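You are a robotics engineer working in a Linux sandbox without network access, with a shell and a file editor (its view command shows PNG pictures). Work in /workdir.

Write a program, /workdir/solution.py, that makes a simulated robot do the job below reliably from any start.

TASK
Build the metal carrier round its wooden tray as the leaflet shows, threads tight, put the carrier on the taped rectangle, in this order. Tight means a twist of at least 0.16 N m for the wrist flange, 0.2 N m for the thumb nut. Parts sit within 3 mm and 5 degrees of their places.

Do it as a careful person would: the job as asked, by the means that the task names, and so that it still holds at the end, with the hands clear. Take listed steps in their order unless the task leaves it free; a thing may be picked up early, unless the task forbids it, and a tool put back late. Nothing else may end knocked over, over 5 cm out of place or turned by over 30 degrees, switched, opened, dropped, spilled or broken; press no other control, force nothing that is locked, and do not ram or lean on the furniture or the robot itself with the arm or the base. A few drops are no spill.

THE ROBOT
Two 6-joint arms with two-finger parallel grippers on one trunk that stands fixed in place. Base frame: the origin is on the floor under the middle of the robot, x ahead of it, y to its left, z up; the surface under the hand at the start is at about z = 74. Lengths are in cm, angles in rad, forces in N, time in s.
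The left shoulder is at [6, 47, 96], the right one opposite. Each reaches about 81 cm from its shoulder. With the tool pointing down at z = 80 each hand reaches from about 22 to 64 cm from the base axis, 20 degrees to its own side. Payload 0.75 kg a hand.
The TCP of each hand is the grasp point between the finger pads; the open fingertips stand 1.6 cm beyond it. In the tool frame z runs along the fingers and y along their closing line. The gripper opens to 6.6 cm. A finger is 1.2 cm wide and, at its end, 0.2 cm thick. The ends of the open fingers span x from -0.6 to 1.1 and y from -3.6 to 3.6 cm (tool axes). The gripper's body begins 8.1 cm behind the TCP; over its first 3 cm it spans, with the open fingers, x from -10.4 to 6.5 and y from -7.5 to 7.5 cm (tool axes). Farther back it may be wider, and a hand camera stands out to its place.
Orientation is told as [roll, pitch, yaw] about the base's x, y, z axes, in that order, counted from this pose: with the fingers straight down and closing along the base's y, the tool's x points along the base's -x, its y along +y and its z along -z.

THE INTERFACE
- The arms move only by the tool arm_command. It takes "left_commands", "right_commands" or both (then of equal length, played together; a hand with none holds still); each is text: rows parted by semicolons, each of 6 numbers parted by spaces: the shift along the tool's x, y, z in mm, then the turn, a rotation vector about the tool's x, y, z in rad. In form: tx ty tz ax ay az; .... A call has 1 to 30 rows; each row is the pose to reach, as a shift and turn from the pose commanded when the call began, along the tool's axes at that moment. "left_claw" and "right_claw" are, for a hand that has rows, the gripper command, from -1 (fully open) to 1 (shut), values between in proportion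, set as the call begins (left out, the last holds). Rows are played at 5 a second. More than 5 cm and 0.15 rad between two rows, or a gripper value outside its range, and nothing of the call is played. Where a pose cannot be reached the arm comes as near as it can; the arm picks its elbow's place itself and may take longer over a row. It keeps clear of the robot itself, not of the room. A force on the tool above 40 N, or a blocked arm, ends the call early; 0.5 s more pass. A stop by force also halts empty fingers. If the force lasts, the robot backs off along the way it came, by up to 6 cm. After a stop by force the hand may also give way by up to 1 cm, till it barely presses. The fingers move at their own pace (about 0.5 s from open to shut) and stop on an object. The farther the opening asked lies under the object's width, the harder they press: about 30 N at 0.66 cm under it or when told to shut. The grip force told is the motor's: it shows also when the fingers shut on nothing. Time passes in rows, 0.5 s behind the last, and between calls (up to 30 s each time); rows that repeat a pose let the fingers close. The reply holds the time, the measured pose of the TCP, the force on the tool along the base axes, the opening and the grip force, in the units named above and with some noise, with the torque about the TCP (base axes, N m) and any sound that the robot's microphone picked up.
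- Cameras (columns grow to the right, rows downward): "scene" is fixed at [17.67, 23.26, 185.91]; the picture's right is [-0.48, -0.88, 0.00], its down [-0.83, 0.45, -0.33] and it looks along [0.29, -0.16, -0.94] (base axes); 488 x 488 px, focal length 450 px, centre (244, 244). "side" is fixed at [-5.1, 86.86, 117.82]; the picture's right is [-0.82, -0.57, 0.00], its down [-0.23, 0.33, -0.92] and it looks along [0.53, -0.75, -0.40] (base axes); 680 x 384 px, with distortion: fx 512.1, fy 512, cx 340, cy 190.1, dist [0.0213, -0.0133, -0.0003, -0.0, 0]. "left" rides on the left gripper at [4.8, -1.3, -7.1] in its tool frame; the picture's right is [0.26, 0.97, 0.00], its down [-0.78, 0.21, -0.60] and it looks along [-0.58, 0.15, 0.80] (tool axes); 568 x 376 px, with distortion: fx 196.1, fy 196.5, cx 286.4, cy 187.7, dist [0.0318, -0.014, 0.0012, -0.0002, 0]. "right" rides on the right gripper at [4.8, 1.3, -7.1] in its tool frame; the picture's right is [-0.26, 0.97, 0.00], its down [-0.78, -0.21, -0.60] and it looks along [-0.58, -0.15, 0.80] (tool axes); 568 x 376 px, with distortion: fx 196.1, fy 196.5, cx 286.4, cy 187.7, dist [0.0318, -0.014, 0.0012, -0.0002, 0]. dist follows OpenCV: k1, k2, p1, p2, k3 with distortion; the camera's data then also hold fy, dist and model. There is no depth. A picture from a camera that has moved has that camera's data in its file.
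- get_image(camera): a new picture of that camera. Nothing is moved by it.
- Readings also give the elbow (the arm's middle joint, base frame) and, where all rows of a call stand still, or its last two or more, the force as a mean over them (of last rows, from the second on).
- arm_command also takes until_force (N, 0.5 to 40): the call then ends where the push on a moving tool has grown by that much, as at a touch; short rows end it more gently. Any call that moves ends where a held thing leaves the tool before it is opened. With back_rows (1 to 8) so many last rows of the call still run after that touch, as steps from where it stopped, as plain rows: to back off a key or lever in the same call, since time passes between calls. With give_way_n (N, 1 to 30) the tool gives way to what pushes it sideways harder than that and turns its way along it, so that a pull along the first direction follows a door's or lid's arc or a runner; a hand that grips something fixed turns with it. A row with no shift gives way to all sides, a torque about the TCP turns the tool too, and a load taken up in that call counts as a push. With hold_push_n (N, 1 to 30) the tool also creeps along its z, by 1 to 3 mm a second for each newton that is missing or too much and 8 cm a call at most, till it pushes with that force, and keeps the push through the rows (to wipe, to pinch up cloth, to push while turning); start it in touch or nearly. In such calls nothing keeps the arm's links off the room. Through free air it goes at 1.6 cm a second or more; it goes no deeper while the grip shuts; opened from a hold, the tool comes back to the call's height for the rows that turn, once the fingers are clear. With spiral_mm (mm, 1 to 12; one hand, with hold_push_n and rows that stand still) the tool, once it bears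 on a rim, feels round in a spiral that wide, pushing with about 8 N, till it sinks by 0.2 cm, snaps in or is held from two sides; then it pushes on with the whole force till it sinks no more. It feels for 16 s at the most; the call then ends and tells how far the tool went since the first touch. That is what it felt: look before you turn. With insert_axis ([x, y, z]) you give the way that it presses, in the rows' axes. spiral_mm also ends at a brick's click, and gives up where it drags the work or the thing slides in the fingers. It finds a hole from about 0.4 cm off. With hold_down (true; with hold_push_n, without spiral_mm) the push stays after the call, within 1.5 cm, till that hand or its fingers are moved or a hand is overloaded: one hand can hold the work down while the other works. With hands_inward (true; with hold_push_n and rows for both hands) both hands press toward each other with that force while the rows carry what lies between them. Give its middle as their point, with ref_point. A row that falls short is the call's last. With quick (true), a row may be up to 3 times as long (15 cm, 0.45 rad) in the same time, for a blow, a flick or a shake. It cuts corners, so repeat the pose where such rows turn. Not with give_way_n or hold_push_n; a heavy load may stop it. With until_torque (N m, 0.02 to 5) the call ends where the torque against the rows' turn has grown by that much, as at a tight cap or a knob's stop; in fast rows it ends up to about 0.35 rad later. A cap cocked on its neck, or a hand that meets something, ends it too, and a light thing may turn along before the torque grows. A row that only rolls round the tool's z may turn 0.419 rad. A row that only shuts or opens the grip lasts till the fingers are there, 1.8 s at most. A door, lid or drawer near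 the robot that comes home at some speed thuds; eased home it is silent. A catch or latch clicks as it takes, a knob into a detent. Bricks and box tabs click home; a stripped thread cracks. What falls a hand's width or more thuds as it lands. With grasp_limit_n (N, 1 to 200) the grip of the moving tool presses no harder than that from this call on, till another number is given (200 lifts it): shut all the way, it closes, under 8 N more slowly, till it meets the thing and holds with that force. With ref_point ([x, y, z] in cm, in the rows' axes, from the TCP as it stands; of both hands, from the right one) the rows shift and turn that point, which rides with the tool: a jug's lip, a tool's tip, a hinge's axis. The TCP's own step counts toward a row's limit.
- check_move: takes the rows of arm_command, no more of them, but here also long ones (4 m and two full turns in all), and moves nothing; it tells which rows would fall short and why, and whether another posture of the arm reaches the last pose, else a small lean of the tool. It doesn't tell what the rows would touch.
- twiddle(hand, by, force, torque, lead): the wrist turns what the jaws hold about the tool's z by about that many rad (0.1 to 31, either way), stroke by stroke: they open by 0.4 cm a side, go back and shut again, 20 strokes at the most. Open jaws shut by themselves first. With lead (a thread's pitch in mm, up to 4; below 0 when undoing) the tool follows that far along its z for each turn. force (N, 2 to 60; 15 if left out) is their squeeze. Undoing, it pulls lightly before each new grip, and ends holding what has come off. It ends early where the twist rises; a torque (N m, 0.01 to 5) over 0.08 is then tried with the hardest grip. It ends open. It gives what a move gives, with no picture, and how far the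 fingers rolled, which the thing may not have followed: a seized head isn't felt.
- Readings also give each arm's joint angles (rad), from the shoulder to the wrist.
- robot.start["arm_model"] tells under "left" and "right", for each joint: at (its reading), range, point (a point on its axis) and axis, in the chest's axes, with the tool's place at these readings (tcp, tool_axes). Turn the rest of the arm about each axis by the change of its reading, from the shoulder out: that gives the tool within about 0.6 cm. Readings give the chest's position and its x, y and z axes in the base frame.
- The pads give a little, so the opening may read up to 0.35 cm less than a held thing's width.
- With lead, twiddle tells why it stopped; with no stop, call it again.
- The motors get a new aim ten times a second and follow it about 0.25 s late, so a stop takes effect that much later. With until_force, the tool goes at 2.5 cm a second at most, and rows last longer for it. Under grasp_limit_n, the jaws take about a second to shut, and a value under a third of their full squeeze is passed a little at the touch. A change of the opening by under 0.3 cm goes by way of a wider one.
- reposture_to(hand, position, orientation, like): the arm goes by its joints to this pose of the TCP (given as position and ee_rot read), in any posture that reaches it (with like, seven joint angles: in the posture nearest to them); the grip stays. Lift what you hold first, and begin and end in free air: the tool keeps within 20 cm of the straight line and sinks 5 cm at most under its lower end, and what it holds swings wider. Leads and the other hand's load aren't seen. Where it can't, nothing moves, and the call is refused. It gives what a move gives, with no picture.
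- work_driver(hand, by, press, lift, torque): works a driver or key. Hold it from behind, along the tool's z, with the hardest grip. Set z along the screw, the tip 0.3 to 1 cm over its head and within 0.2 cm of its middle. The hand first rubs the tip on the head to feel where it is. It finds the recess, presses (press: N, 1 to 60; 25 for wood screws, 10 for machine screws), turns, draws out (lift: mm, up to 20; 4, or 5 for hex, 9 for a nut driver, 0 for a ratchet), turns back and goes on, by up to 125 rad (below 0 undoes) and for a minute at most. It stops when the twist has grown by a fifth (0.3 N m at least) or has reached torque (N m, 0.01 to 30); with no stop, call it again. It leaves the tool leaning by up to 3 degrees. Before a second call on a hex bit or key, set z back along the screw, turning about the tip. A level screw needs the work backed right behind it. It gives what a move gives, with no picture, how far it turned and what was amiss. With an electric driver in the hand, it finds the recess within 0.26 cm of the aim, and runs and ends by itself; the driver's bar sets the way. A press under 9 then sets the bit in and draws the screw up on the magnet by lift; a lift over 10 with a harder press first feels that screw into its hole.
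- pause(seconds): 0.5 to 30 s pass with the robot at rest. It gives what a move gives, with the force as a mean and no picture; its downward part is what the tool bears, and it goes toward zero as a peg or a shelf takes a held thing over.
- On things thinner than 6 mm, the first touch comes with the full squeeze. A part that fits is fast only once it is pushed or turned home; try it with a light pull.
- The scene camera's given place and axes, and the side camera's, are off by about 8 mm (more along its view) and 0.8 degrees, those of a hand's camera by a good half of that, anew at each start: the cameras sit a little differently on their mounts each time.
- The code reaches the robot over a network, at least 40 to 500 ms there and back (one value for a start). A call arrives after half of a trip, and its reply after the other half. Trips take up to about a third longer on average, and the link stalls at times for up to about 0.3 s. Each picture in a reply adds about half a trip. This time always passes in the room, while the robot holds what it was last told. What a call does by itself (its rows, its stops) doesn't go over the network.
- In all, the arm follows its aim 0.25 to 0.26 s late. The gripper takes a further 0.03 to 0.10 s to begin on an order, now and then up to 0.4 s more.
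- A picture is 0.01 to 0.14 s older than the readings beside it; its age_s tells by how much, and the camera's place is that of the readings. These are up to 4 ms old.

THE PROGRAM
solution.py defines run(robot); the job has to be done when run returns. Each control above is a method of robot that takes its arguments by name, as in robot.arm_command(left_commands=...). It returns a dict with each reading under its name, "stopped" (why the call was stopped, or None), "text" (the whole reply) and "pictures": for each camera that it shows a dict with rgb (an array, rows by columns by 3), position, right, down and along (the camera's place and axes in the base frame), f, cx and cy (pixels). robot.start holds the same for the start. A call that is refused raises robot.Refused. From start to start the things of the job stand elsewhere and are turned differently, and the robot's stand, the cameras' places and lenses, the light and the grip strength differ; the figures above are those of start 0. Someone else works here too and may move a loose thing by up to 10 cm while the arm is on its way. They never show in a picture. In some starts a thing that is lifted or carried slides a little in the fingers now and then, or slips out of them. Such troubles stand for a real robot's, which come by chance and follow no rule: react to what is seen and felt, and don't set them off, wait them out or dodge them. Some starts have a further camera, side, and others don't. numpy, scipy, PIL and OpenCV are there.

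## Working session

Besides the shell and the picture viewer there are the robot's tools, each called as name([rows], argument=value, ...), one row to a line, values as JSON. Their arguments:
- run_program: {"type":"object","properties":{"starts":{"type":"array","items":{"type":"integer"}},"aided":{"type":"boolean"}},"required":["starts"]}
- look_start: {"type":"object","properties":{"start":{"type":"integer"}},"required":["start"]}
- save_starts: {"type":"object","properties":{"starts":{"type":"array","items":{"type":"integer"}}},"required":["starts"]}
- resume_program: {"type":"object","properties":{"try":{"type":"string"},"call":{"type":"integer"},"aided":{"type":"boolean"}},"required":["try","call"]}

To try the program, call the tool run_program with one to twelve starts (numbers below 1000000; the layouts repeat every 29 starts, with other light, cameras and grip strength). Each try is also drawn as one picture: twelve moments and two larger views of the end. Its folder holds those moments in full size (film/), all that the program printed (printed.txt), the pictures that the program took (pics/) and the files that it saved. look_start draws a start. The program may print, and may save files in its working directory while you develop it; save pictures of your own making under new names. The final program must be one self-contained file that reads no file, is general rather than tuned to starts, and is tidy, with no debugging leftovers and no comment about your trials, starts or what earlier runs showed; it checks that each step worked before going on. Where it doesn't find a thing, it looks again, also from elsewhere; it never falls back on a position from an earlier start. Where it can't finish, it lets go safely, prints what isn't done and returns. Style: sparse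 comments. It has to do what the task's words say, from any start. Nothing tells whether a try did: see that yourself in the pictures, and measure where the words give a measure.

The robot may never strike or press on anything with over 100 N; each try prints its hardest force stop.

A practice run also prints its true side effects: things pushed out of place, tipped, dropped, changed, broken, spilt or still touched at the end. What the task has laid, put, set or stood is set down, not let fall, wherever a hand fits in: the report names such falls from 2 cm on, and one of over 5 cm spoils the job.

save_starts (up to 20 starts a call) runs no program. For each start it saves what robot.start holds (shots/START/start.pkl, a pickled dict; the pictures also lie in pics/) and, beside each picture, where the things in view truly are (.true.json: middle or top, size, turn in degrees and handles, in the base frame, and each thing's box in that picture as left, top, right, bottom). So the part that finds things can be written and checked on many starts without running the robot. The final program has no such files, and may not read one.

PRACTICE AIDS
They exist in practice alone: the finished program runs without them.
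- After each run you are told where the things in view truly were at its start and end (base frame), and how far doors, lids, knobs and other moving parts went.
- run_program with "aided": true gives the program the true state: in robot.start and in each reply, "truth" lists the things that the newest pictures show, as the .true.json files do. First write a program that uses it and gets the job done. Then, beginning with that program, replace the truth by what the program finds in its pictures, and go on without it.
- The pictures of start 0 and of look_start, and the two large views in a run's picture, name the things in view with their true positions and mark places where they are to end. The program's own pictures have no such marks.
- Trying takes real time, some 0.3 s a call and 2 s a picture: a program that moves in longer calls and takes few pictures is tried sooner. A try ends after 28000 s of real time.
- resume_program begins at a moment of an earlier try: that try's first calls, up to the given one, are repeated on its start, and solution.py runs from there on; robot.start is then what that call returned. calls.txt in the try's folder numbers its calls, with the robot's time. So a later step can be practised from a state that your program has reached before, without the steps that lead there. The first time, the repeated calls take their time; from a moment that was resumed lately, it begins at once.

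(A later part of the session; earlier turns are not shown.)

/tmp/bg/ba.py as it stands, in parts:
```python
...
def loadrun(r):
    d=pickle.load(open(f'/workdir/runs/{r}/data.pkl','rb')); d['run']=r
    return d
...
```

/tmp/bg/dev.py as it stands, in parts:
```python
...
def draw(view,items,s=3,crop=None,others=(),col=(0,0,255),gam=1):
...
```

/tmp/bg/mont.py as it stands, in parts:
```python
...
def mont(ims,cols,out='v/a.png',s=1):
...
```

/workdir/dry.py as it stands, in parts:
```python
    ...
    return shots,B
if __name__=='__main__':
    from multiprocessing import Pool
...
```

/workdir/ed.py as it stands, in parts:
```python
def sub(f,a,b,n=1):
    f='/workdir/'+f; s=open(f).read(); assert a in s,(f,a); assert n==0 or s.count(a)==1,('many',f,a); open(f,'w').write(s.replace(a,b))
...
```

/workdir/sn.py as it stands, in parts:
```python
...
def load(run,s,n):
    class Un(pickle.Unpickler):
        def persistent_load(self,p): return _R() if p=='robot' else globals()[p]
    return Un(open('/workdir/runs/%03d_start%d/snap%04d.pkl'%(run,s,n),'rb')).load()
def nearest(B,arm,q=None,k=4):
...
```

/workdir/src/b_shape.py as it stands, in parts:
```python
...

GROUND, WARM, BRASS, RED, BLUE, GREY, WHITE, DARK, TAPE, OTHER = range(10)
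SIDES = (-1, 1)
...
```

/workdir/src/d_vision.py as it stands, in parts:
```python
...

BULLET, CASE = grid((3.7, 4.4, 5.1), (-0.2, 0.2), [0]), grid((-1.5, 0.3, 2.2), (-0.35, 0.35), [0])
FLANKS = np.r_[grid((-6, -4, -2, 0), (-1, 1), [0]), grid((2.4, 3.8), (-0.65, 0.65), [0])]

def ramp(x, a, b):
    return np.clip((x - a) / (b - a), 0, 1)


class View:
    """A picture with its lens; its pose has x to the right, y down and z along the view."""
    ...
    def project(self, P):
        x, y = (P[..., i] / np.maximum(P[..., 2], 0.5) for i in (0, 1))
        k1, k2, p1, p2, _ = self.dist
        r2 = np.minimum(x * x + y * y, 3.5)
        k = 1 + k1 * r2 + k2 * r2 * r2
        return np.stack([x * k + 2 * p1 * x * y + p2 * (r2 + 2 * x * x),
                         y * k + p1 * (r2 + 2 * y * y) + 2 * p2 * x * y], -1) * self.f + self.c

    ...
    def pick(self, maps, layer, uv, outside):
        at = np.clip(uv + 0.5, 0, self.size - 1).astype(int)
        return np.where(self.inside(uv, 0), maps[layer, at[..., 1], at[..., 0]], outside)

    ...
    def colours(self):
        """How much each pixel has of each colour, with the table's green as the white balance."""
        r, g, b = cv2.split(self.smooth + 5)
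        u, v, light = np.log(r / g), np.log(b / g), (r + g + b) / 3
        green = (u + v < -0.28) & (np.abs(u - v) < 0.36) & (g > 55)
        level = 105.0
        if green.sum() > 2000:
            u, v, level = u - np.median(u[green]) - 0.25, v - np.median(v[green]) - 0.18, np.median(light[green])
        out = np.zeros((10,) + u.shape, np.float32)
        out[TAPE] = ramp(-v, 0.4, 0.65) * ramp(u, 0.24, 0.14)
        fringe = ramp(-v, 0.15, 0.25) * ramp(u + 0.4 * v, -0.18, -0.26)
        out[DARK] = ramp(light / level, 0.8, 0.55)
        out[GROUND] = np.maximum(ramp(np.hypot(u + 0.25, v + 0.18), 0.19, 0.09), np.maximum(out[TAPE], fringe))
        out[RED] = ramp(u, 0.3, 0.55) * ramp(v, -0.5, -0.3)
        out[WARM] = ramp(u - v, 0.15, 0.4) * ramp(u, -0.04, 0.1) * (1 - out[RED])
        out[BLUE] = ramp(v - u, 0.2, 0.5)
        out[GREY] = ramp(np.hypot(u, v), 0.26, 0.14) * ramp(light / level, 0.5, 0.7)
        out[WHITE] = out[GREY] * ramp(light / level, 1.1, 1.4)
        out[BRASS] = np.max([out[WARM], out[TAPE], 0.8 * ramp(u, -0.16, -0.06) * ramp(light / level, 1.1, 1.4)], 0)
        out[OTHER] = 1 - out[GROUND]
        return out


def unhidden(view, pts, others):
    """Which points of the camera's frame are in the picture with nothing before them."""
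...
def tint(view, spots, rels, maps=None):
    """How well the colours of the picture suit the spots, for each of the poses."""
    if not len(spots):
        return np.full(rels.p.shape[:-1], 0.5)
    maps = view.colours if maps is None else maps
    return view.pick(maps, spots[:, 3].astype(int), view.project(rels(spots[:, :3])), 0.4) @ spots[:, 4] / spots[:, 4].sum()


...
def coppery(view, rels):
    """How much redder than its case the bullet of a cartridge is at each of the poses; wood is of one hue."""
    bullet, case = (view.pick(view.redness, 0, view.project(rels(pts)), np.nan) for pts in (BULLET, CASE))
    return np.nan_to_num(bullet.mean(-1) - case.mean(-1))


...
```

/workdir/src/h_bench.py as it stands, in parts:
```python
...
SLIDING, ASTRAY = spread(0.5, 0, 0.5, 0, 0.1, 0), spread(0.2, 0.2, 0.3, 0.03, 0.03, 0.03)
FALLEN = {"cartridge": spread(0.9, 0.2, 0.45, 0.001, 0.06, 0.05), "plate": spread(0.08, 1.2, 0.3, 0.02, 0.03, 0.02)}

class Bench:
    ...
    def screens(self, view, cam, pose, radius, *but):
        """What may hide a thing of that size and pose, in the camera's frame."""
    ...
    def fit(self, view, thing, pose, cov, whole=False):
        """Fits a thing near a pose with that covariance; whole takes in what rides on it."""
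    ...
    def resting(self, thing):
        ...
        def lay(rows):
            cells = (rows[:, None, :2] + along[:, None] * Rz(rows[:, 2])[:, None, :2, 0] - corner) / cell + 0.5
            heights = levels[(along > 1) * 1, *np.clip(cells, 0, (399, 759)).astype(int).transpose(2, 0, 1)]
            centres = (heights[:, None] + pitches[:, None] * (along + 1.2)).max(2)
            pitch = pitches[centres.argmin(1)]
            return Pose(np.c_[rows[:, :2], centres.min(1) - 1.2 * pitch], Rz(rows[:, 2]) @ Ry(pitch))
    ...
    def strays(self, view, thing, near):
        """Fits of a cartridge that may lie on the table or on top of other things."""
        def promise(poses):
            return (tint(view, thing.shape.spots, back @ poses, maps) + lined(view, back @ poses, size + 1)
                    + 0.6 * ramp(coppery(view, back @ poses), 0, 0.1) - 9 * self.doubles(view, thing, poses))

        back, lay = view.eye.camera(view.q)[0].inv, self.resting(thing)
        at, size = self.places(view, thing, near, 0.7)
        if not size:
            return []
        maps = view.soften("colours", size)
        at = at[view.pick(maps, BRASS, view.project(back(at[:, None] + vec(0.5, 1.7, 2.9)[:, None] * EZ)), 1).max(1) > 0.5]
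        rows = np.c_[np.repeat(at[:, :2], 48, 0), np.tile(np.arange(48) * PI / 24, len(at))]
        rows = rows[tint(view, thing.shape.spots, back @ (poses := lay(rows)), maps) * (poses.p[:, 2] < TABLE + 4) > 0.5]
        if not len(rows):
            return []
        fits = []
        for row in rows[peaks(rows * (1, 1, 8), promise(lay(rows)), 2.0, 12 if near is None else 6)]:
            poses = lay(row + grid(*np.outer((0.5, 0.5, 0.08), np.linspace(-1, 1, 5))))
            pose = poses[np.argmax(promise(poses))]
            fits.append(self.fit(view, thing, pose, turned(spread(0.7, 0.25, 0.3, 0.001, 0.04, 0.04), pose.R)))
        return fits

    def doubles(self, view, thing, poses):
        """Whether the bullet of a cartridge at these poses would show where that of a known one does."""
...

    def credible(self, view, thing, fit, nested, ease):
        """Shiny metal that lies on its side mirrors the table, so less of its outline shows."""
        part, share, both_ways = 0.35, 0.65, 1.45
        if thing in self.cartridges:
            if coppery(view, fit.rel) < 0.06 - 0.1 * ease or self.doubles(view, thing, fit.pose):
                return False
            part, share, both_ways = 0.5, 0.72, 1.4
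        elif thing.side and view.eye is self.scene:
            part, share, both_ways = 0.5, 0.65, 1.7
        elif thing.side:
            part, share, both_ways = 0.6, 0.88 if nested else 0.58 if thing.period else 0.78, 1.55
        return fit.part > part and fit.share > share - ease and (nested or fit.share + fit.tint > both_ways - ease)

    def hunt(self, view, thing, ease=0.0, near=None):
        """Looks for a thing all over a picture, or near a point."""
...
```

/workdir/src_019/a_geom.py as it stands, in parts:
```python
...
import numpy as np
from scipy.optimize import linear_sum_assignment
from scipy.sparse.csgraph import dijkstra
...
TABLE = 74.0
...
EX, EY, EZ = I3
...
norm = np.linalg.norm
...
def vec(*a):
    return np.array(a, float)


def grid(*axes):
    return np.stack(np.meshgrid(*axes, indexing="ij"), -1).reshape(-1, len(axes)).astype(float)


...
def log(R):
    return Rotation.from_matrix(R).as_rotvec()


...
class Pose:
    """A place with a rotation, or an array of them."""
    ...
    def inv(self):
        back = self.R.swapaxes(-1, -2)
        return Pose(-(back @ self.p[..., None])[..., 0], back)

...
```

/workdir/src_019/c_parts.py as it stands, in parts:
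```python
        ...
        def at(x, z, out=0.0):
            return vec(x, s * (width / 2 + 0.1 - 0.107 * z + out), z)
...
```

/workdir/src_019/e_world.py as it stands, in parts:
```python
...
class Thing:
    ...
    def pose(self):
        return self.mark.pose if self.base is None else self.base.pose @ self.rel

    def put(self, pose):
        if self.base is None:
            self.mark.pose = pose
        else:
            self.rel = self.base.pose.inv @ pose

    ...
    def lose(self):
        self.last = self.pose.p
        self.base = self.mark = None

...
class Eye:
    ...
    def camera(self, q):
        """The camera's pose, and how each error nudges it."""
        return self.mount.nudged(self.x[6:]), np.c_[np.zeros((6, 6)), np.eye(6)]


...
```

```bash
cd /workdir && cat > p_.py <<'E'
from ed import *
sub('src/a_geom.py','from scipy.optimize','from scipy.ndimage import grey_dilation\nfrom scipy.optimize')
sub('src/h_bench.py','''            heights = levels[(along > 1) * 1, *np.clip(cells, 0, (399, 759)).astype(int).transpose(2, 0, 1)]
''','''            cells = np.clip(cells, 0, (399, 759)).astype(int)
            heights = levels[1 * (along > 1), cells[..., 0], cells[..., 1]]
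''')
E
python p_.py; cat > q9.py <<'E'
from sn import *
from ba import loadrun
import re,os
def cases(run,s):
    r='%03d_start%d'%(run,s); d=loadrun(r); snaps=sorted(int(f[-8:-4]) for f in glob.glob(f'runs/{r}/snap*.pkl')); k=0
    for l in open(f'runs/{r}/log.txt'):
        m=re.match(r'\[(\d+) .*hunt (\d+) (\w+) cartridge',l)
        if not m: continue
        n,i=int(m[1]),int(m[2]); p=dict(d['pics'][i]); sn=max(x for x in snaps if x<=n); B=load(run,s,sn)
        for t,(name,T) in zip(B.things,p['state']):
            if T is None:
                if t.known: t.lose()
            elif t.known: t.put(Pose(*T))
        lost=[t for t in B.cartridges if not t.known]
        if not lost: continue
        p['rgb']=cv2.imdecode(p['rgb'],1); v=View(p); v.eye=B.scene if p['cam']=='scene' else next(a for a in B.arms if a.name==p['cam']); v.q=p['q']; v.eye.x=p['x']
        if p['cam']!='scene': v.eye.width=p['width']
        B.parked=set(B.arms); B.mistakes=[]
        tru=np.array([t['centre'] for t in p['truth'] if 'cartridge' in t['name']]).reshape(-1,3)
        known=[t.pose.p for t in B.cartridges if t.known]
        free=[c for c in tru if all(norm(c-q)>1.3 for q in known)]
        yield B,v,lost[0],free,i
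if __name__=='__main__':
  for a in sys.argv[1:]:
    run,s=map(int,a.split(':'))
    for B,v,t,free,i in cases(run,s):
        t0=time.time(); fs=[]; cr=B.credible
        def c2(view,thing,fit,nested,ease):
            r=cr(view,thing,fit,nested,ease); fs.append((fit,r,nested)); return r
        B.credible=c2
        r=B.hunt(v,t); dt=time.time()-t0
        ds=lambda p:min([norm(c-p) for c in free],default=99)
        sf=lambda f:'sh%.2f ti%.2f pa%.2f cu%.2f'%(f.share,f.tint,f.part,coppery(v,f.rel))
        cam=v.eye.camera(v.q)[0]; vis=[round(norm(c-cam.p)) for c in free if unhidden(v,cam.inv(c)[None],B.screens(v,cam,Pose(c),7)[:1]).all()]
        if r:
            f,_,ne=min(fs,key=lambda f:norm(f[0].pose.p-t.pose.p)); c=min(free,key=lambda c:norm(c-t.pose.p),default=np.zeros(3))
            print(a,i,v.eye.name[0],'OK ' if ds(t.pose.p)<1.2 else 'BAD',np.round(t.pose.p-c,1),'z%.1f'%(t.pose.p[2]-74),sf(f),'N'*ne,'%.1fs'%dt)
        else:
            f=min(fs,key=lambda f:ds(f[0].pose.p),default=None); print(a,i,v.eye.name[0],'no ',vis,f and vis and '%.1f '%ds(f[0].pose.p)+sf(f[0]),'%.1fs'%dt)
E
(python q9.py 19:0 19:2 19:5 19:7 19:11 19:13 > o1.txt 2>&1 & python q9.py 19:16 19:19 19:21 19:24 19:26 19:28 18:44 > o2.txt 2>&1; wait); cat o1.txt o2.txt | grep -v 'no  \[\]' | cut -c1-110
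```

```text
19:0 67 l no  [26, 23] 0.7 sh0.84 ti1.00 pa0.45 cu0.19 0.8s
19:2 57 l no  [27] 0.4 sh0.69 ti0.71 pa0.76 cu0.07 1.3s
19:2 58 l no  [28] 0.7 sh0.80 ti0.65 pa0.75 cu0.05 1.1s
19:2 59 l OK  [ 0.2 -0.2 -0.2] z1.8 sh0.74 ti0.79 pa0.83 cu0.07  1.4s
19:2 78 l no  [28] 0.7 sh0.77 ti0.59 pa0.96 cu0.07 1.4s
19:2 80 l OK  [ 0.9 -0.5  0.5] z2.0 sh0.74 ti0.73 pa0.88 cu0.09  1.7s
19:2 81 l no  [33] 1.6 sh0.68 ti0.49 pa0.94 cu0.01 1.6s
19:2 82 l no  [30] 0.8 sh0.69 ti0.58 pa0.93 cu0.07 1.6s
19:2 83 l OK  [ 0.5 -0.4  0.4] z1.9 sh0.78 ti0.75 pa0.52 cu0.09  1.4s
19:2 84 s BAD [ -3.  -21.1   2.1] z3.6 sh0.91 ti0.77 pa1.00 cu0.06  2.3s
19:2 97 l OK  [ 0.4 -0.3  0.2] z1.2 sh0.96 ti0.81 pa0.83 cu0.18  2.1s
19:2 98 l no  [25] 0.8 sh0.67 ti0.50 pa0.45 cu0.09 1.2s
19:5 57 l no  [23] 0.6 sh0.50 ti0.68 pa0.69 cu0.01 1.3s
19:5 68 l OK  [ 0.8 -0.  -0.1] z1.3 sh0.94 ti0.96 pa0.51 cu0.09  1.4s
19:7 49 l OK  [ 0.9 -0.3 -0. ] z1.4 sh0.95 ti1.00 pa0.79 cu0.12 N 1.7s
19:7 60 l BAD [ 8.2 -7.2  1.8] z3.5 sh0.84 ti0.93 pa0.70 cu0.08  1.6s
19:7 61 l BAD [0.8 1.  1. ] z2.7 sh0.74 ti0.97 pa1.00 cu0.07  1.9s
19:11 55 l OK  [-0.4  0.2 -0.1] z2.2 sh0.83 ti0.92 pa0.60 cu0.09  1.7s
19:11 67 l BAD [-1.3  0.4  0.2] z2.5 sh0.76 ti0.99 pa1.00 cu0.06  1.7s
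19:11 68 l OK  [-0.3  0.1  0.1] z2.4 sh0.89 ti0.99 pa1.00 cu0.12  1.9s
19:11 69 l OK  [-0.   0.4  0.4] z2.7 sh0.83 ti1.00 pa1.00 cu0.11  1.8s
19:11 70 l no  [29] 0.9 sh0.57 ti0.92 pa1.00 cu0.07 1.6s
19:11 71 s OK  [-1.1 -0.2  0.1] z2.4 sh0.86 ti0.90 pa1.00 cu0.08  1.8s
19:13 43 l OK  [ 0.6  0.4 -0.1] z2.9 sh0.96 ti0.93 pa0.66 cu0.09  1.3s
19:13 46 l OK  [ 0.5  0.4 -0.1] z2.9 sh0.88 ti0.88 pa1.00 cu0.10  1.6s
19:13 49 l OK  [ 0.6  0.4 -0.3] z2.7 sh0.95 ti0.85 pa0.67 cu0.10  1.1s
19:13 60 l BAD [0.5 0.4 1.5] z2.9 sh0.90 ti0.90 pa0.66 cu0.14  1.3s
19:16 63 l OK  [ 0.4  0.1 -0.2] z2.1 sh0.93 ti0.89 pa0.95 cu0.16 N 1.8s
19:16 74 l OK  [0.4 0.3 0. ] z0.9 sh0.97 ti0.70 pa1.00 cu0.16  1.6s
19:19 72 l OK  [ 0.7  0.1 -0.2] z2.2 sh0.86 ti1.00 pa0.72 cu0.10  2.0s
19:19 83 l OK  [ 0.7  0.2 -0.1] z1.3 sh0.99 ti0.87 pa0.57 cu0.11  1.6s
19:19 94 l OK  [ 0.7  0.  -0. ] z2.7 sh0.95 ti0.95 pa0.99 cu0.08  1.8s
19:19 99 l OK  [0.7 0.1 0.1] z2.8 sh0.92 ti1.00 pa1.00 cu0.11  2.2s
19:19 101 l OK  [0.7 0.  0. ] z2.7 sh0.94 ti0.88 pa1.00 cu0.11  1.9s
19:19 147 l no  [32] 0.9 sh0.10 ti0.00 pa0.89 cu0.02 1.6s
19:19 148 l no  [34] 0.9 sh0.05 ti0.00 pa0.70 cu-0.00 1.6s
19:19 150 l BAD [ 9.7 -9.   1.1] z3.7 sh0.85 ti1.00 pa0.93 cu0.07  1.7s
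19:21 61 l OK  [-0.4  0.2 -0. ] z2.0 sh0.76 ti0.89 pa0.84 cu0.09  1.5s
19:24 52 l OK  [-0.1  0.2  0.2] z1.4 sh0.91 ti0.92 pa0.56 cu0.24  1.5s
19:24 82 l no  [97] 74.4 sh0.00 ti0.00 pa0.00 cu0.00 1.3s
19:24 84 l BAD [16.6 17.8 71.9] z3.4 sh0.77 ti0.90 pa0.73 cu0.06  1.5s
19:24 109 s BAD [21.5 11.6 72.4] z3.9 sh0.97 ti1.00 pa0.99 cu0.07  2.2s
19:24 113 l no  [112] 75.5 sh0.00 ti0.00 pa0.00 cu0.00 1.1s
19:24 114 l no  [110] 75.5 sh0.00 ti0.00 pa0.00 cu0.00 1.0s
19:24 115 s BAD [15.4 17.9 71.8] z3.3 sh0.87 ti0.97 pa1.00 cu0.06  1.7s
19:24 116 s BAD [15.4 17.9 71.8] z3.3 sh0.90 ti0.91 pa0.99 cu0.07  1.6s
19:24 117 l no  [104] 75.7 sh0.60 ti1.00 pa1.00 cu0.01 2.0s
19:24 118 l BAD [22.3 13.4 72.5] z4.0 sh0.89 ti0.99 pa1.00 cu0.12  1.6s
19:24 121 l BAD [27.7  9.8 71.6] z3.1 sh0.75 ti0.85 pa0.54 cu0.07  1.7s
19:24 122 l BAD [21.7 14.5 72.3] z3.8 sh0.74 ti0.93 pa1.00 cu0.08  1.6s
19:24 138 l no  [100] 75.0 sh0.62 ti0.93 pa0.91 cu0.03 1.5s
19:24 139 l no  [103] 74.5 sh0.66 ti0.86 pa0.84 cu0.01 1.6s
19:24 140 l BAD [21.6 13.6 72.5] z4.0 sh0.74 ti0.95 pa1.00 cu0.12  1.6s
19:24 141 l BAD [21.2 13.8 72.3] z3.8 sh0.74 ti1.00 pa0.56 cu0.11  1.7s
19:24 142 s BAD [20.5 12.7 72.4] z3.9 sh0.91 ti0.86 pa0.98 cu0.12  2.0s
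19:24 143 s BAD [20.5 12.7 72.4] z3.9 sh0.92 ti0.84 pa0.99 cu0.11  1.9s
19:24 144 l no  [104] 74.5 sh0.66 ti0.91 pa1.00 cu0.09 1.8s
19:24 150 r no  [109] 75.5 sh0.00 ti0.00 pa0.00 cu0.00 1.0s
19:24 152 r no  [105] 74.4 sh0.73 ti0.98 pa0.88 cu0.05 1.3s
19:24 153 l BAD [21.5 13.5 72.5] z4.0 sh0.76 ti0.99 pa1.00 cu0.12  1.6s
19:24 155 r no  [106] 75.0 sh0.56 ti1.00 pa0.17 cu0.00 1.1s
19:24 156 r no  [114] 75.5 sh0.00 ti0.00 pa0.00 cu0.00 0.8s
19:24 157 r BAD [22.7 10.5 72.1] z3.6 sh0.73 ti0.90 pa0.63 cu0.18  1.7s
19:24 163 r no  [114] 75.5 sh0.00 ti0.00 pa0.00 cu0.00 0.9s
19:24 165 l BAD [21.2 13.2 72.4] z3.9 sh0.80 ti0.90 pa0.51 cu0.11  1.1s
19:26 44 l no  [23] 0.7 sh0.79 ti0.82 pa0.91 cu0.02 2.0s
19:26 55 l OK  [-0.4  0.2 -0. ] z2.6 sh0.94 ti1.00 pa0.59 cu0.11  1.5s
19:26 58 l BAD [-3.6  2.   1.3] z3.8 sh0.76 ti1.00 pa0.80 cu0.07  1.4s
19:28 45 l OK  [-0.5  0.1 -0. ] z2.0 sh0.82 ti0.89 pa0.99 cu0.12  1.4s
19:28 69 l no  [24] 0.3 sh0.70 ti0.85 pa0.76 cu0.10 1.2s
18:44 117 l OK  [ 0.3 -0.4  0. ] z0.9 sh0.94 ti0.66 pa0.64 cu0.16  1.4s
18:44 118 l OK  [ 0.3 -0.5 -0.1] z0.8 sh0.95 ti0.77 pa0.83 cu0.18  1.0s
```

```bash
cd /workdir && cat > q10.py <<'E'
from q9 import *
ims=[]
for a in sys.argv[1:]:
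    run,s,pi=map(int,a.split(':'))
    for B,v,t,free,i in cases(run,s):
        if i!=pi: continue
        fs=[]; cr=B.credible
        def c2(view,thing,fit,nested,ease):
            r=cr(view,thing,fit,nested,ease); fs.append((fit,r,nested)); return r
        B.credible=c2; r=B.hunt(v,t)
        c=free[0] if len(free)==1 else min(free,key=lambda c:norm(c-t.last))
        near=sorted([f for f in fs if norm(f[0].pose.p-c)<2.5],key=lambda f:-f[0].score)[:3]
        for f,ok,ne in near: print(a,np.round(f.pose.p-c,1),'y%.0f'%np.degrees(f.pose.yaw),'sh%.2f ti%.2f pa%.2f cu%.2f'%(f.share,f.tint,f.part,coppery(v,f.rel)),ok,ne)
        uv=v.project(v.eye.camera(v.q)[0].inv(c)).astype(int); x,y=np.clip(uv-70,0,v.size.astype(int)-140)
        ims+=[lab(draw(v,it,2,(x,y,x+140,y+140),col=(255,255,0)),a) for it in([],[(t.shape,f[0].rel) for f in near[:1]])]
mont(ims,6)
E
python q10.py 19:2:57 19:5:57 19:26:44 19:28:69 19:0:67 19:11:70 19:7:61 19:13:60 19:2:78
```

```text
19:2:57 [ 0.3 -0.2 -0.3] y-88 sh0.69 ti0.71 pa0.76 cu0.07 False False
19:5:57 [ 0.7 -0.1 -0.1] y-102 sh0.91 ti0.80 pa0.74 cu0.05 False False
19:5:57 [ 0.7 -0.1 -0.1] y-102 sh0.88 ti0.83 pa0.75 cu0.06 False True
19:5:57 [2.1 0.5 0.6] y-113 sh0.66 ti0.50 pa0.62 cu0.10 False False
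19:26:44 [-0.6  0.3  0.1] y-75 sh0.79 ti0.82 pa0.91 cu0.02 False False
19:26:44 [-0.5  0.7 -0.1] y106 sh0.45 ti0.55 pa0.75 cu-0.01 False True
19:28:69 [-0.3  0.1  0.1] y-98 sh0.70 ti0.85 pa0.76 cu0.10 False False
19:28:69 [-0.3 -0.1  0. ] y76 sh0.58 ti0.62 pa0.76 cu0.03 False False
19:0:67 [-0.7  0.5  0.2] y15 sh0.94 ti0.99 pa0.46 cu0.17 False False
19:0:67 [-0.3  0.6  0.1] y16 sh0.84 ti1.00 pa0.45 cu0.19 False False
19:0:67 [0.4 0.7 1.7] y76 sh0.54 ti0.51 pa0.57 cu0.19 False False
19:11:70 [-0.3 -0.6  0.7] y104 sh0.60 ti0.92 pa1.00 cu0.06 False False
19:11:70 [-0.5 -0.7  0.5] y-80 sh0.57 ti0.92 pa1.00 cu0.07 False False
19:11:70 [ 1.6 -1.4 -0.8] y-124 sh0.61 ti0.75 pa0.63 cu-0.05 False True
19:7:61 [0.2 0.7 0.5] y50 sh0.80 ti1.00 pa0.92 cu0.05 False False
19:7:61 [ 0.2  0.3 -0.5] y51 sh0.77 ti1.00 pa0.59 cu0.04 False True
19:7:61 [0.8 1.  1. ] y59 sh0.74 ti0.97 pa1.00 cu0.07 True False
19:13:60 [0.5 0.4 1.5] y-96 sh0.90 ti0.90 pa0.66 cu0.14 True False
19:13:60 [ 0.5 -0.2  2. ] y-96 sh0.78 ti0.88 pa0.62 cu0.10 True False
19:2:78 [0.5 0.6 0.1] y-86 sh0.77 ti0.59 pa0.96 cu0.07 False False
19:2:78 [ 0.5  0.9 -0.5] y90 sh0.70 ti0.74 pa0.81 cu0.01 False False
19:2:78 [ 0.5  0.5 -0.5] y-86 sh0.72 ti0.60 pa0.89 cu0.05 False False
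```

View /workdir/v/a.png

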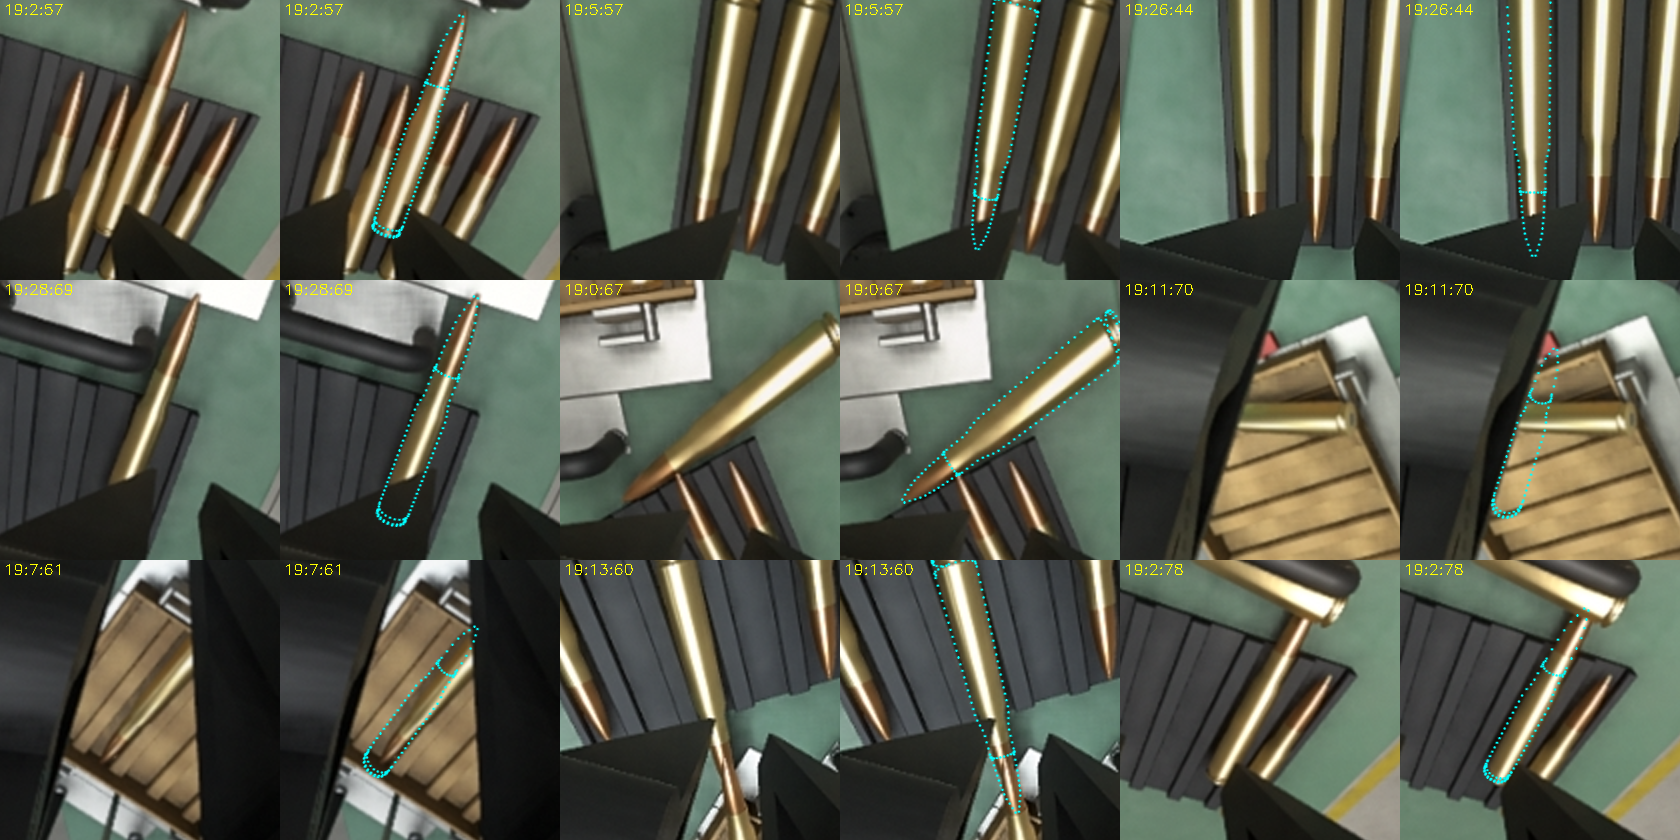

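```bash
cd /workdir && cat > p_.py <<'E'
from ed import *
sub('src/b_shape.py','GROUND, WARM, BRASS, RED, BLUE, GREY, WHITE, DARK, TAPE, OTHER = range(10)','GROUND, WARM, BRASS, PALE, RED, BLUE, GREY, WHITE, DARK, TAPE, OTHER = range(11)')
sub('src/d_vision.py','np.zeros((10,) + u.shape','np.zeros((OTHER + 1,) + u.shape')
sub('src/d_vision.py','''        out[OTHER] =''','''        out[PALE] = out[BRASS] * ramp(u + 0.25 * v, 0.1, 0.06)
        out[OTHER] =''')
sub('src/d_vision.py','''BULLET, CASE = grid((3.7, 4.4, 5.1), (-0.2, 0.2), [0]), grid((-1.5, 0.3, 2.2), (-0.35, 0.35), [0])
''','''BULLET = grid((3.7, 4.4, 5.1), (-0.2, 0.2), [0])
CASE = grid((2.2, 0.3, -1.5, -3.5, -5.5), (-0.35, 0.35), [0], [PALE], [1])
''')
sub('src/d_vision.py','for pts in (BULLET, CASE))','for pts in (BULLET, CASE[:6, :3]))')
sub('src/h_bench.py','tint(view, thing.shape.spots, back @ poses, maps)','tint(view, CASE, back @ poses, maps)')
sub('src/h_bench.py','''        rows = rows[tint(view, thing.shape.spots, back @ (poses := lay(rows)), maps) * (poses.p[:, 2] < TABLE + 4) > 0.5]
''','''        poses = lay(rows)
        rows = rows[(tint(view, CASE, back @ poses, maps) > 0.4) & (poses.p[:, 2] < TABLE + 3.3)]
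''')
sub('src/h_bench.py','view.pick(maps, BRASS,','view.pick(maps, PALE,')
sub('src/h_bench.py','''        at = at[view.pick(maps, PALE, view.project(back(at[:, None] + vec(0.5, 1.7, 2.9)[:, None] * EZ)), 1).max(1) > 0.5]''','''        at = at[view.pick(maps, PALE, view.project(back(at[:, None] + vec(0.5, 1.5, 2.5)[:, None] * EZ)), 0).max(1) > 0.3]''')
sub('src/h_bench.py','''            if coppery(view, fit.rel) < 0.06 - 0.1 * ease or self.doubles(view, thing, fit.pose):
                return False
            part, share, both_ways = 0.5, 0.72, 1.4
        elif thing.side and view.eye is self.scene:''','''            return self.shows_cartridge(view, fit, ease) and not self.doubles(view, thing, fit.pose)
        if thing.side and view.eye is self.scene:''')
sub('src/h_bench.py','''    def credible(self''','''    def shows_cartridge(self, view, fit, ease=0.0):
        return (fit.part > 0.4 and fit.share > 0.66 - ease and coppery(view, fit.rel) > 0.055 - 0.1 * ease
                and tint(view, CASE, fit.rel) > 0.5 - ease)

    def credible(self''')
E
python p_.py; sed -i "s/cu%.2f'%(f.share,f.tint,f.part,coppery(v,f.rel))/cu%.2f'%(f.share,tint(v,CASE,f.rel),f.part,coppery(v,f.rel))/" q9.py q10.py
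(python q9.py 19:0 19:2 19:5 19:7 19:11 19:13 19:16 19:19 > o1.txt 2>&1 & python q9.py  19:21 19:24 19:26 19:28 18:44 > o2.txt 2>&1; wait); cat o1.txt o2.txt | grep -vE 'no  \[\]|no  \[(9|1[01])[0-9]\]' | cut -c1-110
```

```text
19:0 67 l OK  [-0.7  0.5  0.2] z1.1 sh0.93 ti0.91 pa0.46 cu0.18  1.0s
19:2 57 l OK  [ 0.5 -0.2 -0.1] z1.9 sh0.91 ti0.85 pa0.75 cu0.06  1.0s
19:2 58 l no  [28] 0.6 sh0.92 ti0.75 pa0.62 cu0.05 0.9s
19:2 59 l OK  [ 0.2 -0.1 -0.1] z1.9 sh0.71 ti0.86 pa0.86 cu0.08  0.9s
19:2 78 l OK  [0.8 0.2 0. ] z1.5 sh0.75 ti0.91 pa0.96 cu0.06  0.9s
19:2 80 l BAD [ 1.  -0.5  0.6] z2.1 sh0.70 ti0.80 pa1.00 cu0.11  1.1s
19:2 81 l no  [33] 1.6 sh0.62 ti0.55 pa1.00 cu0.02 1.3s
19:2 82 l OK  [ 0.4 -0.4 -0.5] z1.0 sh0.70 ti0.90 pa0.83 cu0.09  1.3s
19:2 83 l OK  [ 0.4 -0.4  0.3] z1.8 sh0.86 ti0.90 pa0.44 cu0.09  0.9s
19:2 84 s no  [128] 65.4 sh0.64 ti0.97 pa1.00 cu0.00 1.5s
19:2 97 l OK  [ 0.4 -0.3  0.1] z1.1 sh0.96 ti0.85 pa0.82 cu0.18  1.5s
19:2 98 l OK  [ 0.5 -0.3 -0. ] z1.4 sh0.76 ti0.90 pa0.54 cu0.10  1.0s
19:5 57 l OK  [ 0.7 -0.1 -0.1] z1.3 sh0.88 ti0.90 pa0.75 cu0.06 N 1.4s
19:5 68 l OK  [ 0.8 -0.1 -0. ] z1.4 sh0.94 ti0.86 pa0.51 cu0.10  1.2s
19:7 49 l OK  [ 0.9 -0.3 -0. ] z1.4 sh0.95 ti0.96 pa0.79 cu0.12 N 1.1s
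19:7 60 l OK  [ 0.5 -0.2  0.1] z1.8 sh0.78 ti0.88 pa0.86 cu0.10  1.0s
19:7 61 l BAD [-0.4 -1.3  0. ] z1.7 sh0.75 ti0.84 pa0.84 cu0.14  1.3s
19:11 55 l OK  [-0.4  0.2 -0.1] z2.2 sh0.83 ti0.88 pa0.60 cu0.09  1.2s
19:11 67 l OK  [-0.3  0.1 -0. ] z2.3 sh0.91 ti0.96 pa0.96 cu0.12  1.0s
19:11 68 l OK  [-0.2  0.4  0.3] z2.6 sh0.80 ti0.93 pa1.00 cu0.12  1.3s
19:11 69 l OK  [-0.1  0.3  0.3] z2.6 sh0.85 ti0.94 pa0.99 cu0.12  1.3s
19:11 70 l OK  [-0.6  0.1  0.9] z3.2 sh0.67 ti0.67 pa1.00 cu0.09  1.3s
19:11 71 s OK  [-0.3 -0.1  0.3] z2.6 sh0.92 ti0.88 pa0.99 cu0.09  1.8s
19:13 43 l OK  [ 0.6  0.4 -0.1] z2.9 sh0.96 ti0.91 pa0.66 cu0.09  1.0s
19:13 46 l OK  [ 0.6  0.8 -0.1] z2.9 sh0.87 ti0.89 pa1.00 cu0.11  1.0s
19:13 49 l OK  [ 0.6  0.4 -0.3] z2.7 sh0.95 ti0.85 pa0.67 cu0.10  1.2s
19:13 60 l BAD [0.5 0.3 1.5] z2.9 sh0.93 ti0.87 pa0.65 cu0.14  1.4s
19:13 71 l OK  [ 0.4  0.4 -0.1] z1.3 sh0.89 ti0.83 pa0.41 cu0.10  1.0s
19:16 63 l OK  [ 0.4  0.1 -0.2] z2.1 sh0.93 ti0.89 pa0.95 cu0.16 N 1.3s
19:16 74 l OK  [0.4 0.3 0. ] z0.9 sh0.97 ti0.85 pa1.00 cu0.16  1.4s
19:16 83 l BAD [ 1.7 -0.4  1.7] z3.1 sh0.73 ti0.54 pa0.62 cu0.09  1.0s
19:19 72 l OK  [0.6 0.2 0.3] z2.7 sh0.86 ti0.92 pa0.69 cu0.11  1.2s
19:19 83 l OK  [ 0.7  0.2 -0.1] z1.3 sh0.99 ti0.88 pa0.57 cu0.11  1.2s
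19:19 94 l OK  [ 0.7  0.  -0. ] z2.7 sh0.95 ti0.90 pa0.99 cu0.09  1.4s
19:19 99 l OK  [0.7 0.1 0.1] z2.8 sh0.92 ti0.92 pa1.00 cu0.11  1.3s
19:19 101 l OK  [ 0.7  0.  -0.1] z2.6 sh0.96 ti0.91 pa1.00 cu0.11  1.3s
19:19 147 l no  [32] 0.9 sh0.10 ti0.00 pa0.89 cu0.02 1.3s
19:19 148 l no  [34] 0.9 sh0.05 ti0.00 pa0.70 cu-0.00 1.0s
19:19 150 l BAD [ 9.6 -7.2  0.7] z3.3 sh0.75 ti0.74 pa0.83 cu0.16  1.2s
19:21 61 l OK  [-0.5  0.2  0.2] z2.2 sh0.79 ti0.88 pa0.84 cu0.10  1.5s
19:24 52 l OK  [-0.1  0.2  0.2] z1.4 sh0.91 ti0.80 pa0.56 cu0.24  1.2s
19:24 63 l OK  [-0.   0.4 -0.2] z1.8 sh0.88 ti0.98 pa0.46 cu0.17  1.1s
19:24 109 s no  [187] 83.4 sh0.74 ti0.99 pa1.00 cu0.01 1.4s
19:24 115 s no  [188] 84.3 sh0.79 ti1.00 pa1.00 cu-0.00 1.3s
19:24 116 s no  [188] 83.4 sh0.73 ti1.00 pa1.00 cu0.01 1.9s
19:24 122 l BAD [22.1 15.1 72.1] z3.6 sh0.74 ti0.54 pa1.00 cu0.10  1.1s
19:24 138 l BAD [ 57.1 -17.8  70.5] z2.0 sh0.66 ti0.72 pa1.00 cu0.22  1.0s
19:24 141 l BAD [22.2 15.4 72.1] z3.6 sh0.68 ti0.52 pa0.63 cu0.08  1.5s
19:24 142 s no  [188] 84.6 sh0.80 ti1.00 pa1.00 cu0.00 1.6s
19:24 143 s no  [188] 83.6 sh0.79 ti1.00 pa1.00 cu0.00 1.4s
19:24 153 l BAD [20.8 13.9 71.7] z3.2 sh0.86 ti0.61 pa1.00 cu0.14  1.2s
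19:26 44 l no  [23] 0.7 sh0.79 ti0.90 pa0.91 cu0.02 1.1s
19:26 55 l OK  [-0.4  0.2 -0. ] z2.6 sh0.94 ti0.95 pa0.59 cu0.11  1.3s
19:26 58 l BAD [-4.3  1.8  0.6] z3.1 sh0.72 ti0.99 pa0.77 cu0.11  1.1s
19:26 60 l OK  [-0.4  0.2  0. ] z2.5 sh0.88 ti0.98 pa0.46 cu0.14  1.4s
19:26 72 l OK  [-0.6  0.3  0. ] z1.4 sh0.91 ti0.94 pa0.46 cu0.11  0.7s
19:28 45 l OK  [-0.5  0.1 -0. ] z2.0 sh0.86 ti0.85 pa0.97 cu0.11  0.9s
19:28 69 l no  [24] 0.5 sh0.65 ti0.67 pa0.77 cu-0.01 0.8s
18:44 117 l OK  [ 0.3 -0.4 -0. ] z0.9 sh0.92 ti0.72 pa0.62 cu0.16  0.9s
18:44 118 l OK  [ 0.3 -0.5 -0.1] z0.8 sh0.95 ti0.91 pa0.83 cu0.18  0.9s
```

```bash
cd /workdir && cat src/j_carrier.py && sed -n 278,292p src/k_job.py
```

```text
# ---------------------------------------------------------------- sliding the carrier

FOOT = np.array([(-10.6, -9.4), (-4, -10.8), (4, -10.8), (10.6, -9.4), (10.6, -5), (13.6, -4.5), (13.6, 4.5), (10.6, 5),
                 (10.6, 9.4), (-10.6, 9.4), (-10.6, 5), (-13.6, 4.5), (-13.6, -4.5), (-10.6, -5)])
FOOT = np.r_[np.linspace(FOOT, np.roll(FOOT, 1, 0), 4, endpoint=False).reshape(-1, 2), grid((-5, 5), (-5, 5))]
FOOT = np.c_[FOOT, np.full(len(FOOT), 0.2)]


def glide(*poses):
    """Table poses in small steps from one of these to the next."""
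    out = [np.r_[poses[0].p[:2], poses[0].yaw][None]]
    for pose in poses[1:]:
        last = out[-1][-1]
        d = np.r_[pose.p[:2] - last[:2], wrap(pose.yaw - last[2])]
        out.append(np.linspace(last, last + d, 2 + int(norm(d * (1, 1, 13)) / 0.7))[1:])
    return flat(*np.vstack(out).T)


def trail(start, goal, side, bow):
    """Table poses along a curve on which the carrier follows the handle on that side like a trailer."""
    t = np.linspace(0, 1, 90)[:, None]
    pull = side * norm(goal.p - start.p) / 3
    a, b, c, d = start.p, start.p + bow[0] * pull * start.R[:, 0], goal.p - bow[1] * pull * goal.R[:, 0], goal.p
    at = (1 - t) ** 3 * a + 3 * t * (1 - t) ** 2 * b + 3 * t * t * (1 - t) * c + t ** 3 * d
    heading = side * ((1 - t) ** 2 * (b - a) + 2 * t * (1 - t) * (c - b) + t * t * (d - c))
    return flat(*at.T[:2], np.arctan2(heading[:, 1], heading[:, 0]))


class Mover(Hands):
    """Slides the carrier over the table by its handles."""

    def berth(self, poses):
        """The gap between the carrier at these poses and the table's edge or the things that stay where they are."""
        R, middle, half = boxes_of((t.shape, t.pose) for t in self.placed(self.carrier, *self.arms, *self.loose()))
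        gaps = [box_gaps((R, middle, half + 5 * np.abs(R[:, 2])), poses[i:i + 200](FOOT), 0) for i in range(0, len(poses.p), 200)]
        return np.minimum(np.concatenate(gaps), 0.4 * (self.inland(poses.p) - 8))

    def course(self, goal, tries=1):
        """Of so many free paths for the carrier the one with the least in its way, or None."""
        start, paths = self.carrier.pose, []
        need = min(1.5, self.berth(start[None])[0] - 0.2, self.berth(goal[None])[0] - 0.2)
        for wide in np.linspace(0, 1, 120):
            shares = 0.5 + wide * rng.uniform(-0.5, 0.5, 2).repeat(3)
            middle = start.nudged(shares * goal.minus(start) + 9 * wide * rng.normal(size=6) * (1, 1, 0, 0, 0, 0.02))
            path = glide(start, middle, goal)
            if self.berth(path).min() > need - wide:
                paths.append(path)
            if len(paths) == tries:
                break
        return min(paths, key=lambda path: len(path.p) + 25 * len(self.in_way(path)), default=None)

    def swept(self, path):
        return [(self.carrier.shape, pose) for pose in path[::-3]]

    def in_way(self, path):
        boxes = boxes_of(self.swept(path))
        return [t for t in self.loose() if box_gaps(boxes, t.pose(t.shape.balls()[:, :3]), t.shape.balls()[:, 3]) < 1.2]

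    def towing(self, path, side=0, gap=-0.03):
        """The arm and grip that take the carrier farthest along a path, and through how many of its poses."""
        plans = []
        for arm in self.arms:
            grips = self.usable(arm, self.carrier, GRIPS["carrier"], path[0], gap)
            for grip in grips[side * grips.pose.p[:, 0] >= 0]:
                cost = grip.cost + arm.strain(path @ grip.pose)
                n = np.argmax(np.r_[cost, np.inf] > max(7, cost[0] + 1))
                plans.append((cost[:n].max() - 30 * n / len(cost), n, arm, grip))
        best = None
        for score, n, arm, grip in sorted(plans, key=lambda plan: plan[0])[:40]:
            if best and best[0] <= score:
                break
            gaps = self.room(arm, self.carrier, width=grip.gape)(joints(arm.name, path[:n] @ grip.pose))
            free = np.argmax(np.r_[gaps, -9] < min(0.8, gaps[0] - 0.2))
            score += 30 * (n - free) / len(path.p)
            if free >= min(5, len(path.p)) and not (best and best[0] <= score):
                best = score, arm, grip, free
        return best and best[1:]

    def drag(self, path, side=0, within=0.6):
        """Slides the carrier along a path for as far as one grip takes it and it keeps to the path."""
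        carrier = self.carrier
        plan = self.towing(path, side) or self.towing(path) or self.towing(path, 0, -0.45) or self.towing(path, 0, -0.9)
        if not plan:
            raise Trouble("neither hand gets at the carrier's handles")
        arm, grip, n = plan
        self.grasp(arm, carrier, grip)
        rel, handle = carrier.pose.inv @ arm.pose, grip.pose(grip.pad)

        def pull(poses):
            done = arm.follow([np.r_[[arm.angles], joints(arm.name, poses @ rel)]], 0.7, free=False)
            carrier.stand(arm.pose @ rel.inv)
            swing = lever(-carrier.pose.R @ handle)
            carrier.mark.cov = swing @ spread(0.5, 0.5, 0.01, 0.001, 0.001, 0.1) @ swing.T
            if not self.spot(self.picture(arm), carrier, least=0.015, whole=True):
                raise Unseen(carrier)
            return done and arm.width > 0.5 and norm(arm.pose(grip.pad) - carrier.pose(handle)) < 1.5

        try:
            for i in range(1, n, 20):
                stretch_of = path[i:min(i + 20, n)]
                if not pull(stretch_of) or norm(carrier.pose.minus(stretch_of[-1]) * (1, 1, 0, 0, 0, 13)) > 3.5:
                    return
            lead = np.zeros(3)
            for _ in range(4 * (n == len(path.p))):
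                miss = (path[-1](handle) - carrier.pose(handle)) * (1, 1, 0)
                lead = lead + 0.8 * miss
                if norm(miss) < within or not pull(glide(carrier.pose, path[-1].shifted(lead))[1:]):
                    return
        finally:
            arm.rest()
            arm.jaws(grip.gape, 4)
            arm.line(arm.pose.shifted((grip.above + 0.5) * carrier.pose.R @ grip.up), 0.8, free=False)

    def review(self):
        """Makes sure from above that the loose things still are where they were."""
        for arm in self.arms:
            self.park(arm)
        view = self.picture(self.scene)
        for thing in [t for t in (self.carrier, self.tray, *self.loose()) if t.mark]:
            fit = self.fit(view, thing, thing.pose, thing.mark.cov + spread(0.3, 0.3, 0.01, 0.001, 0.001, 0.01), True)
            if (fit.part < 0.3 or fit.share + fit.tint < 1.4) and (not self.confirm(thing) or thing.tilt):
                raise Unseen(thing)

    def shift_carrier(self, goal):
        path, drags = None, 0
        for _ in range(12):
            if norm(goal.minus(self.carrier.pose) * (1, 1, 0, 0, 0, 13)) < 1.6 + 0.5 * drags:
                return
            self.review()
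            path = path or self.course(goal, 12)
            if path is None:
                raise Trouble("the carrier has no free way")
            blocking = self.in_way(path)
            if not blocking:
                self.drag(path)
                drags += 1
            if not any([self.relay(thing, self.builder, keep_out=self.swept(path)) for thing in blocking]):
                path = None
        raise Trouble("the carrier does not get to its place")

    def make_way(self, thing, taker, keep_out):
        """Where no loose thing is to blame, slides the carrier off; the step then begins anew."""
        super().make_way(thing, taker, keep_out)
        here = self.carrier.pose
        for far, bearing in grid((7, 12, 18), ROUND[::2])[:0 if keep_out or self.graspable(thing) else None]:
            path = glide(here, here.shifted(far * Rz(bearing)[:, 0]))
            if self.berth(path).min() > min(0.8, self.berth(path[:1])[0] - 0.2) and not self.in_way(path[6:]):
                with self.supposing():
                    self.carrier.stand(path[-1])
                    frees = self.graspable(thing)
                plan = frees and self.towing(path)
                if plan and plan[2] == len(path.p):
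                    self.drag(path)
                    raise Trouble(f"the carrier was in the way of the {thing.name}")

    def station(self, cost, suits):
        """The cheapest free place for the carrier that suits, asking less each time; cost rates an array of poses."""
        now = self.carrier.pose
        for ease in (0.0, 0.5, 0.9, 1.2):
            spots = flat(*(grid(np.arange(26, 66, 1.5), np.arange(-45, 46, 1.5), now.yaw + np.arange(-7, 8) * PI / 12)
                           + ease * vec(1, 1, 0.2)).T)
            price = cost(spots) + 0.03 * norm(spots.p - now.p, axis=1) + 0.8 * np.abs(wrap(spots.yaw - now.yaw))
            spots, price = spots[np.isfinite(price)], price[np.isfinite(price)]
            gap = self.berth(spots)
            price = np.where(gap > 1.2 - 0.8 * ease, price + np.maximum(3.5 - gap, 0), np.inf)
            for i in peaks(np.c_[spots.p, 12 * spots.R[:, :2, 0]], -price, 2.5 - ease, 40):
                if self.course(spots[i]) is not None:
                    with self.supposing():
                        for thing in self.in_way(spots[i][None]):
                            thing.lose()
                        self.carrier.stand(spots[i])
                        if suits(ease):
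                            return spots[i]
        raise Trouble("there is no place to build the carrier")

    def deliver(self):
        """Slides the carrier onto the middle of the rectangle."""
        carrier, handles = self.carrier, vec((-HANDLE, 0, 0), (HANDLE, 0, 0))
        self.confirm(self.tape)
        for _ in range(12):
            goals = self.tape.pose @ variants(self.tape) @ Pose((0, 0.7, 0))
            start = carrier.pose
            goal = goals[np.argmax(goals.R[:, :, 0] @ start.R[:, 0])]
            misses = norm((goal(handles) - start(handles))[:, :2], axis=1)
            if misses.max() < 0.3:
                return
            path, side = glide(start, goal), SIDES[misses.argmax()]
            if norm(goal.p - start.p) > 12:
                side = np.sign((goal.p - start.p) @ goal.R[:, 0])
                paths = [trail(start, goal, side, bow) for bow in grid((1, 0.7, 0.45), (1, 1.4))]
                path = max(paths, key=lambda poses: min(self.berth(poses).min(), 1))
                if self.berth(path).min() < 0:
                    path, side = self.course(goal), 0
            self.drag(path, side, 0.12)
            view = self.look(carrier.pose.p + 6 * EZ, 30, 38) if norm(goal.p - carrier.pose.p) < 6 else None
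            if view:
                self.spot(view, self.tape)
                self.measure([view], carrier)
        raise Trouble("the carrier does not come to rest on the rectangle")
            if i == seat.watched:
                self.watch(arm, thing)
            arm.snapped = False
            goal = self.aim(arm, thing, seat, offset)
            arm.dip(goal.p[2] + seat.mouth - 0.6)
            if self.lower(arm, thing, seat, goal):
                if seat in self.nipples:
                    if self.click(arm, seat):
                        return thing.put(seat.nearest(thing, thing.pose))
                else:
                    self.sight(arm, thing, seat)
                    if seat.holds(thing):
                        return
            arm.rise(goal.p[2] + seat.mouth + HOVER + 0.2 - arm.pose.p[2], 0.5)
        raise Trouble(f"the {thing.name} does not go into its place")
```

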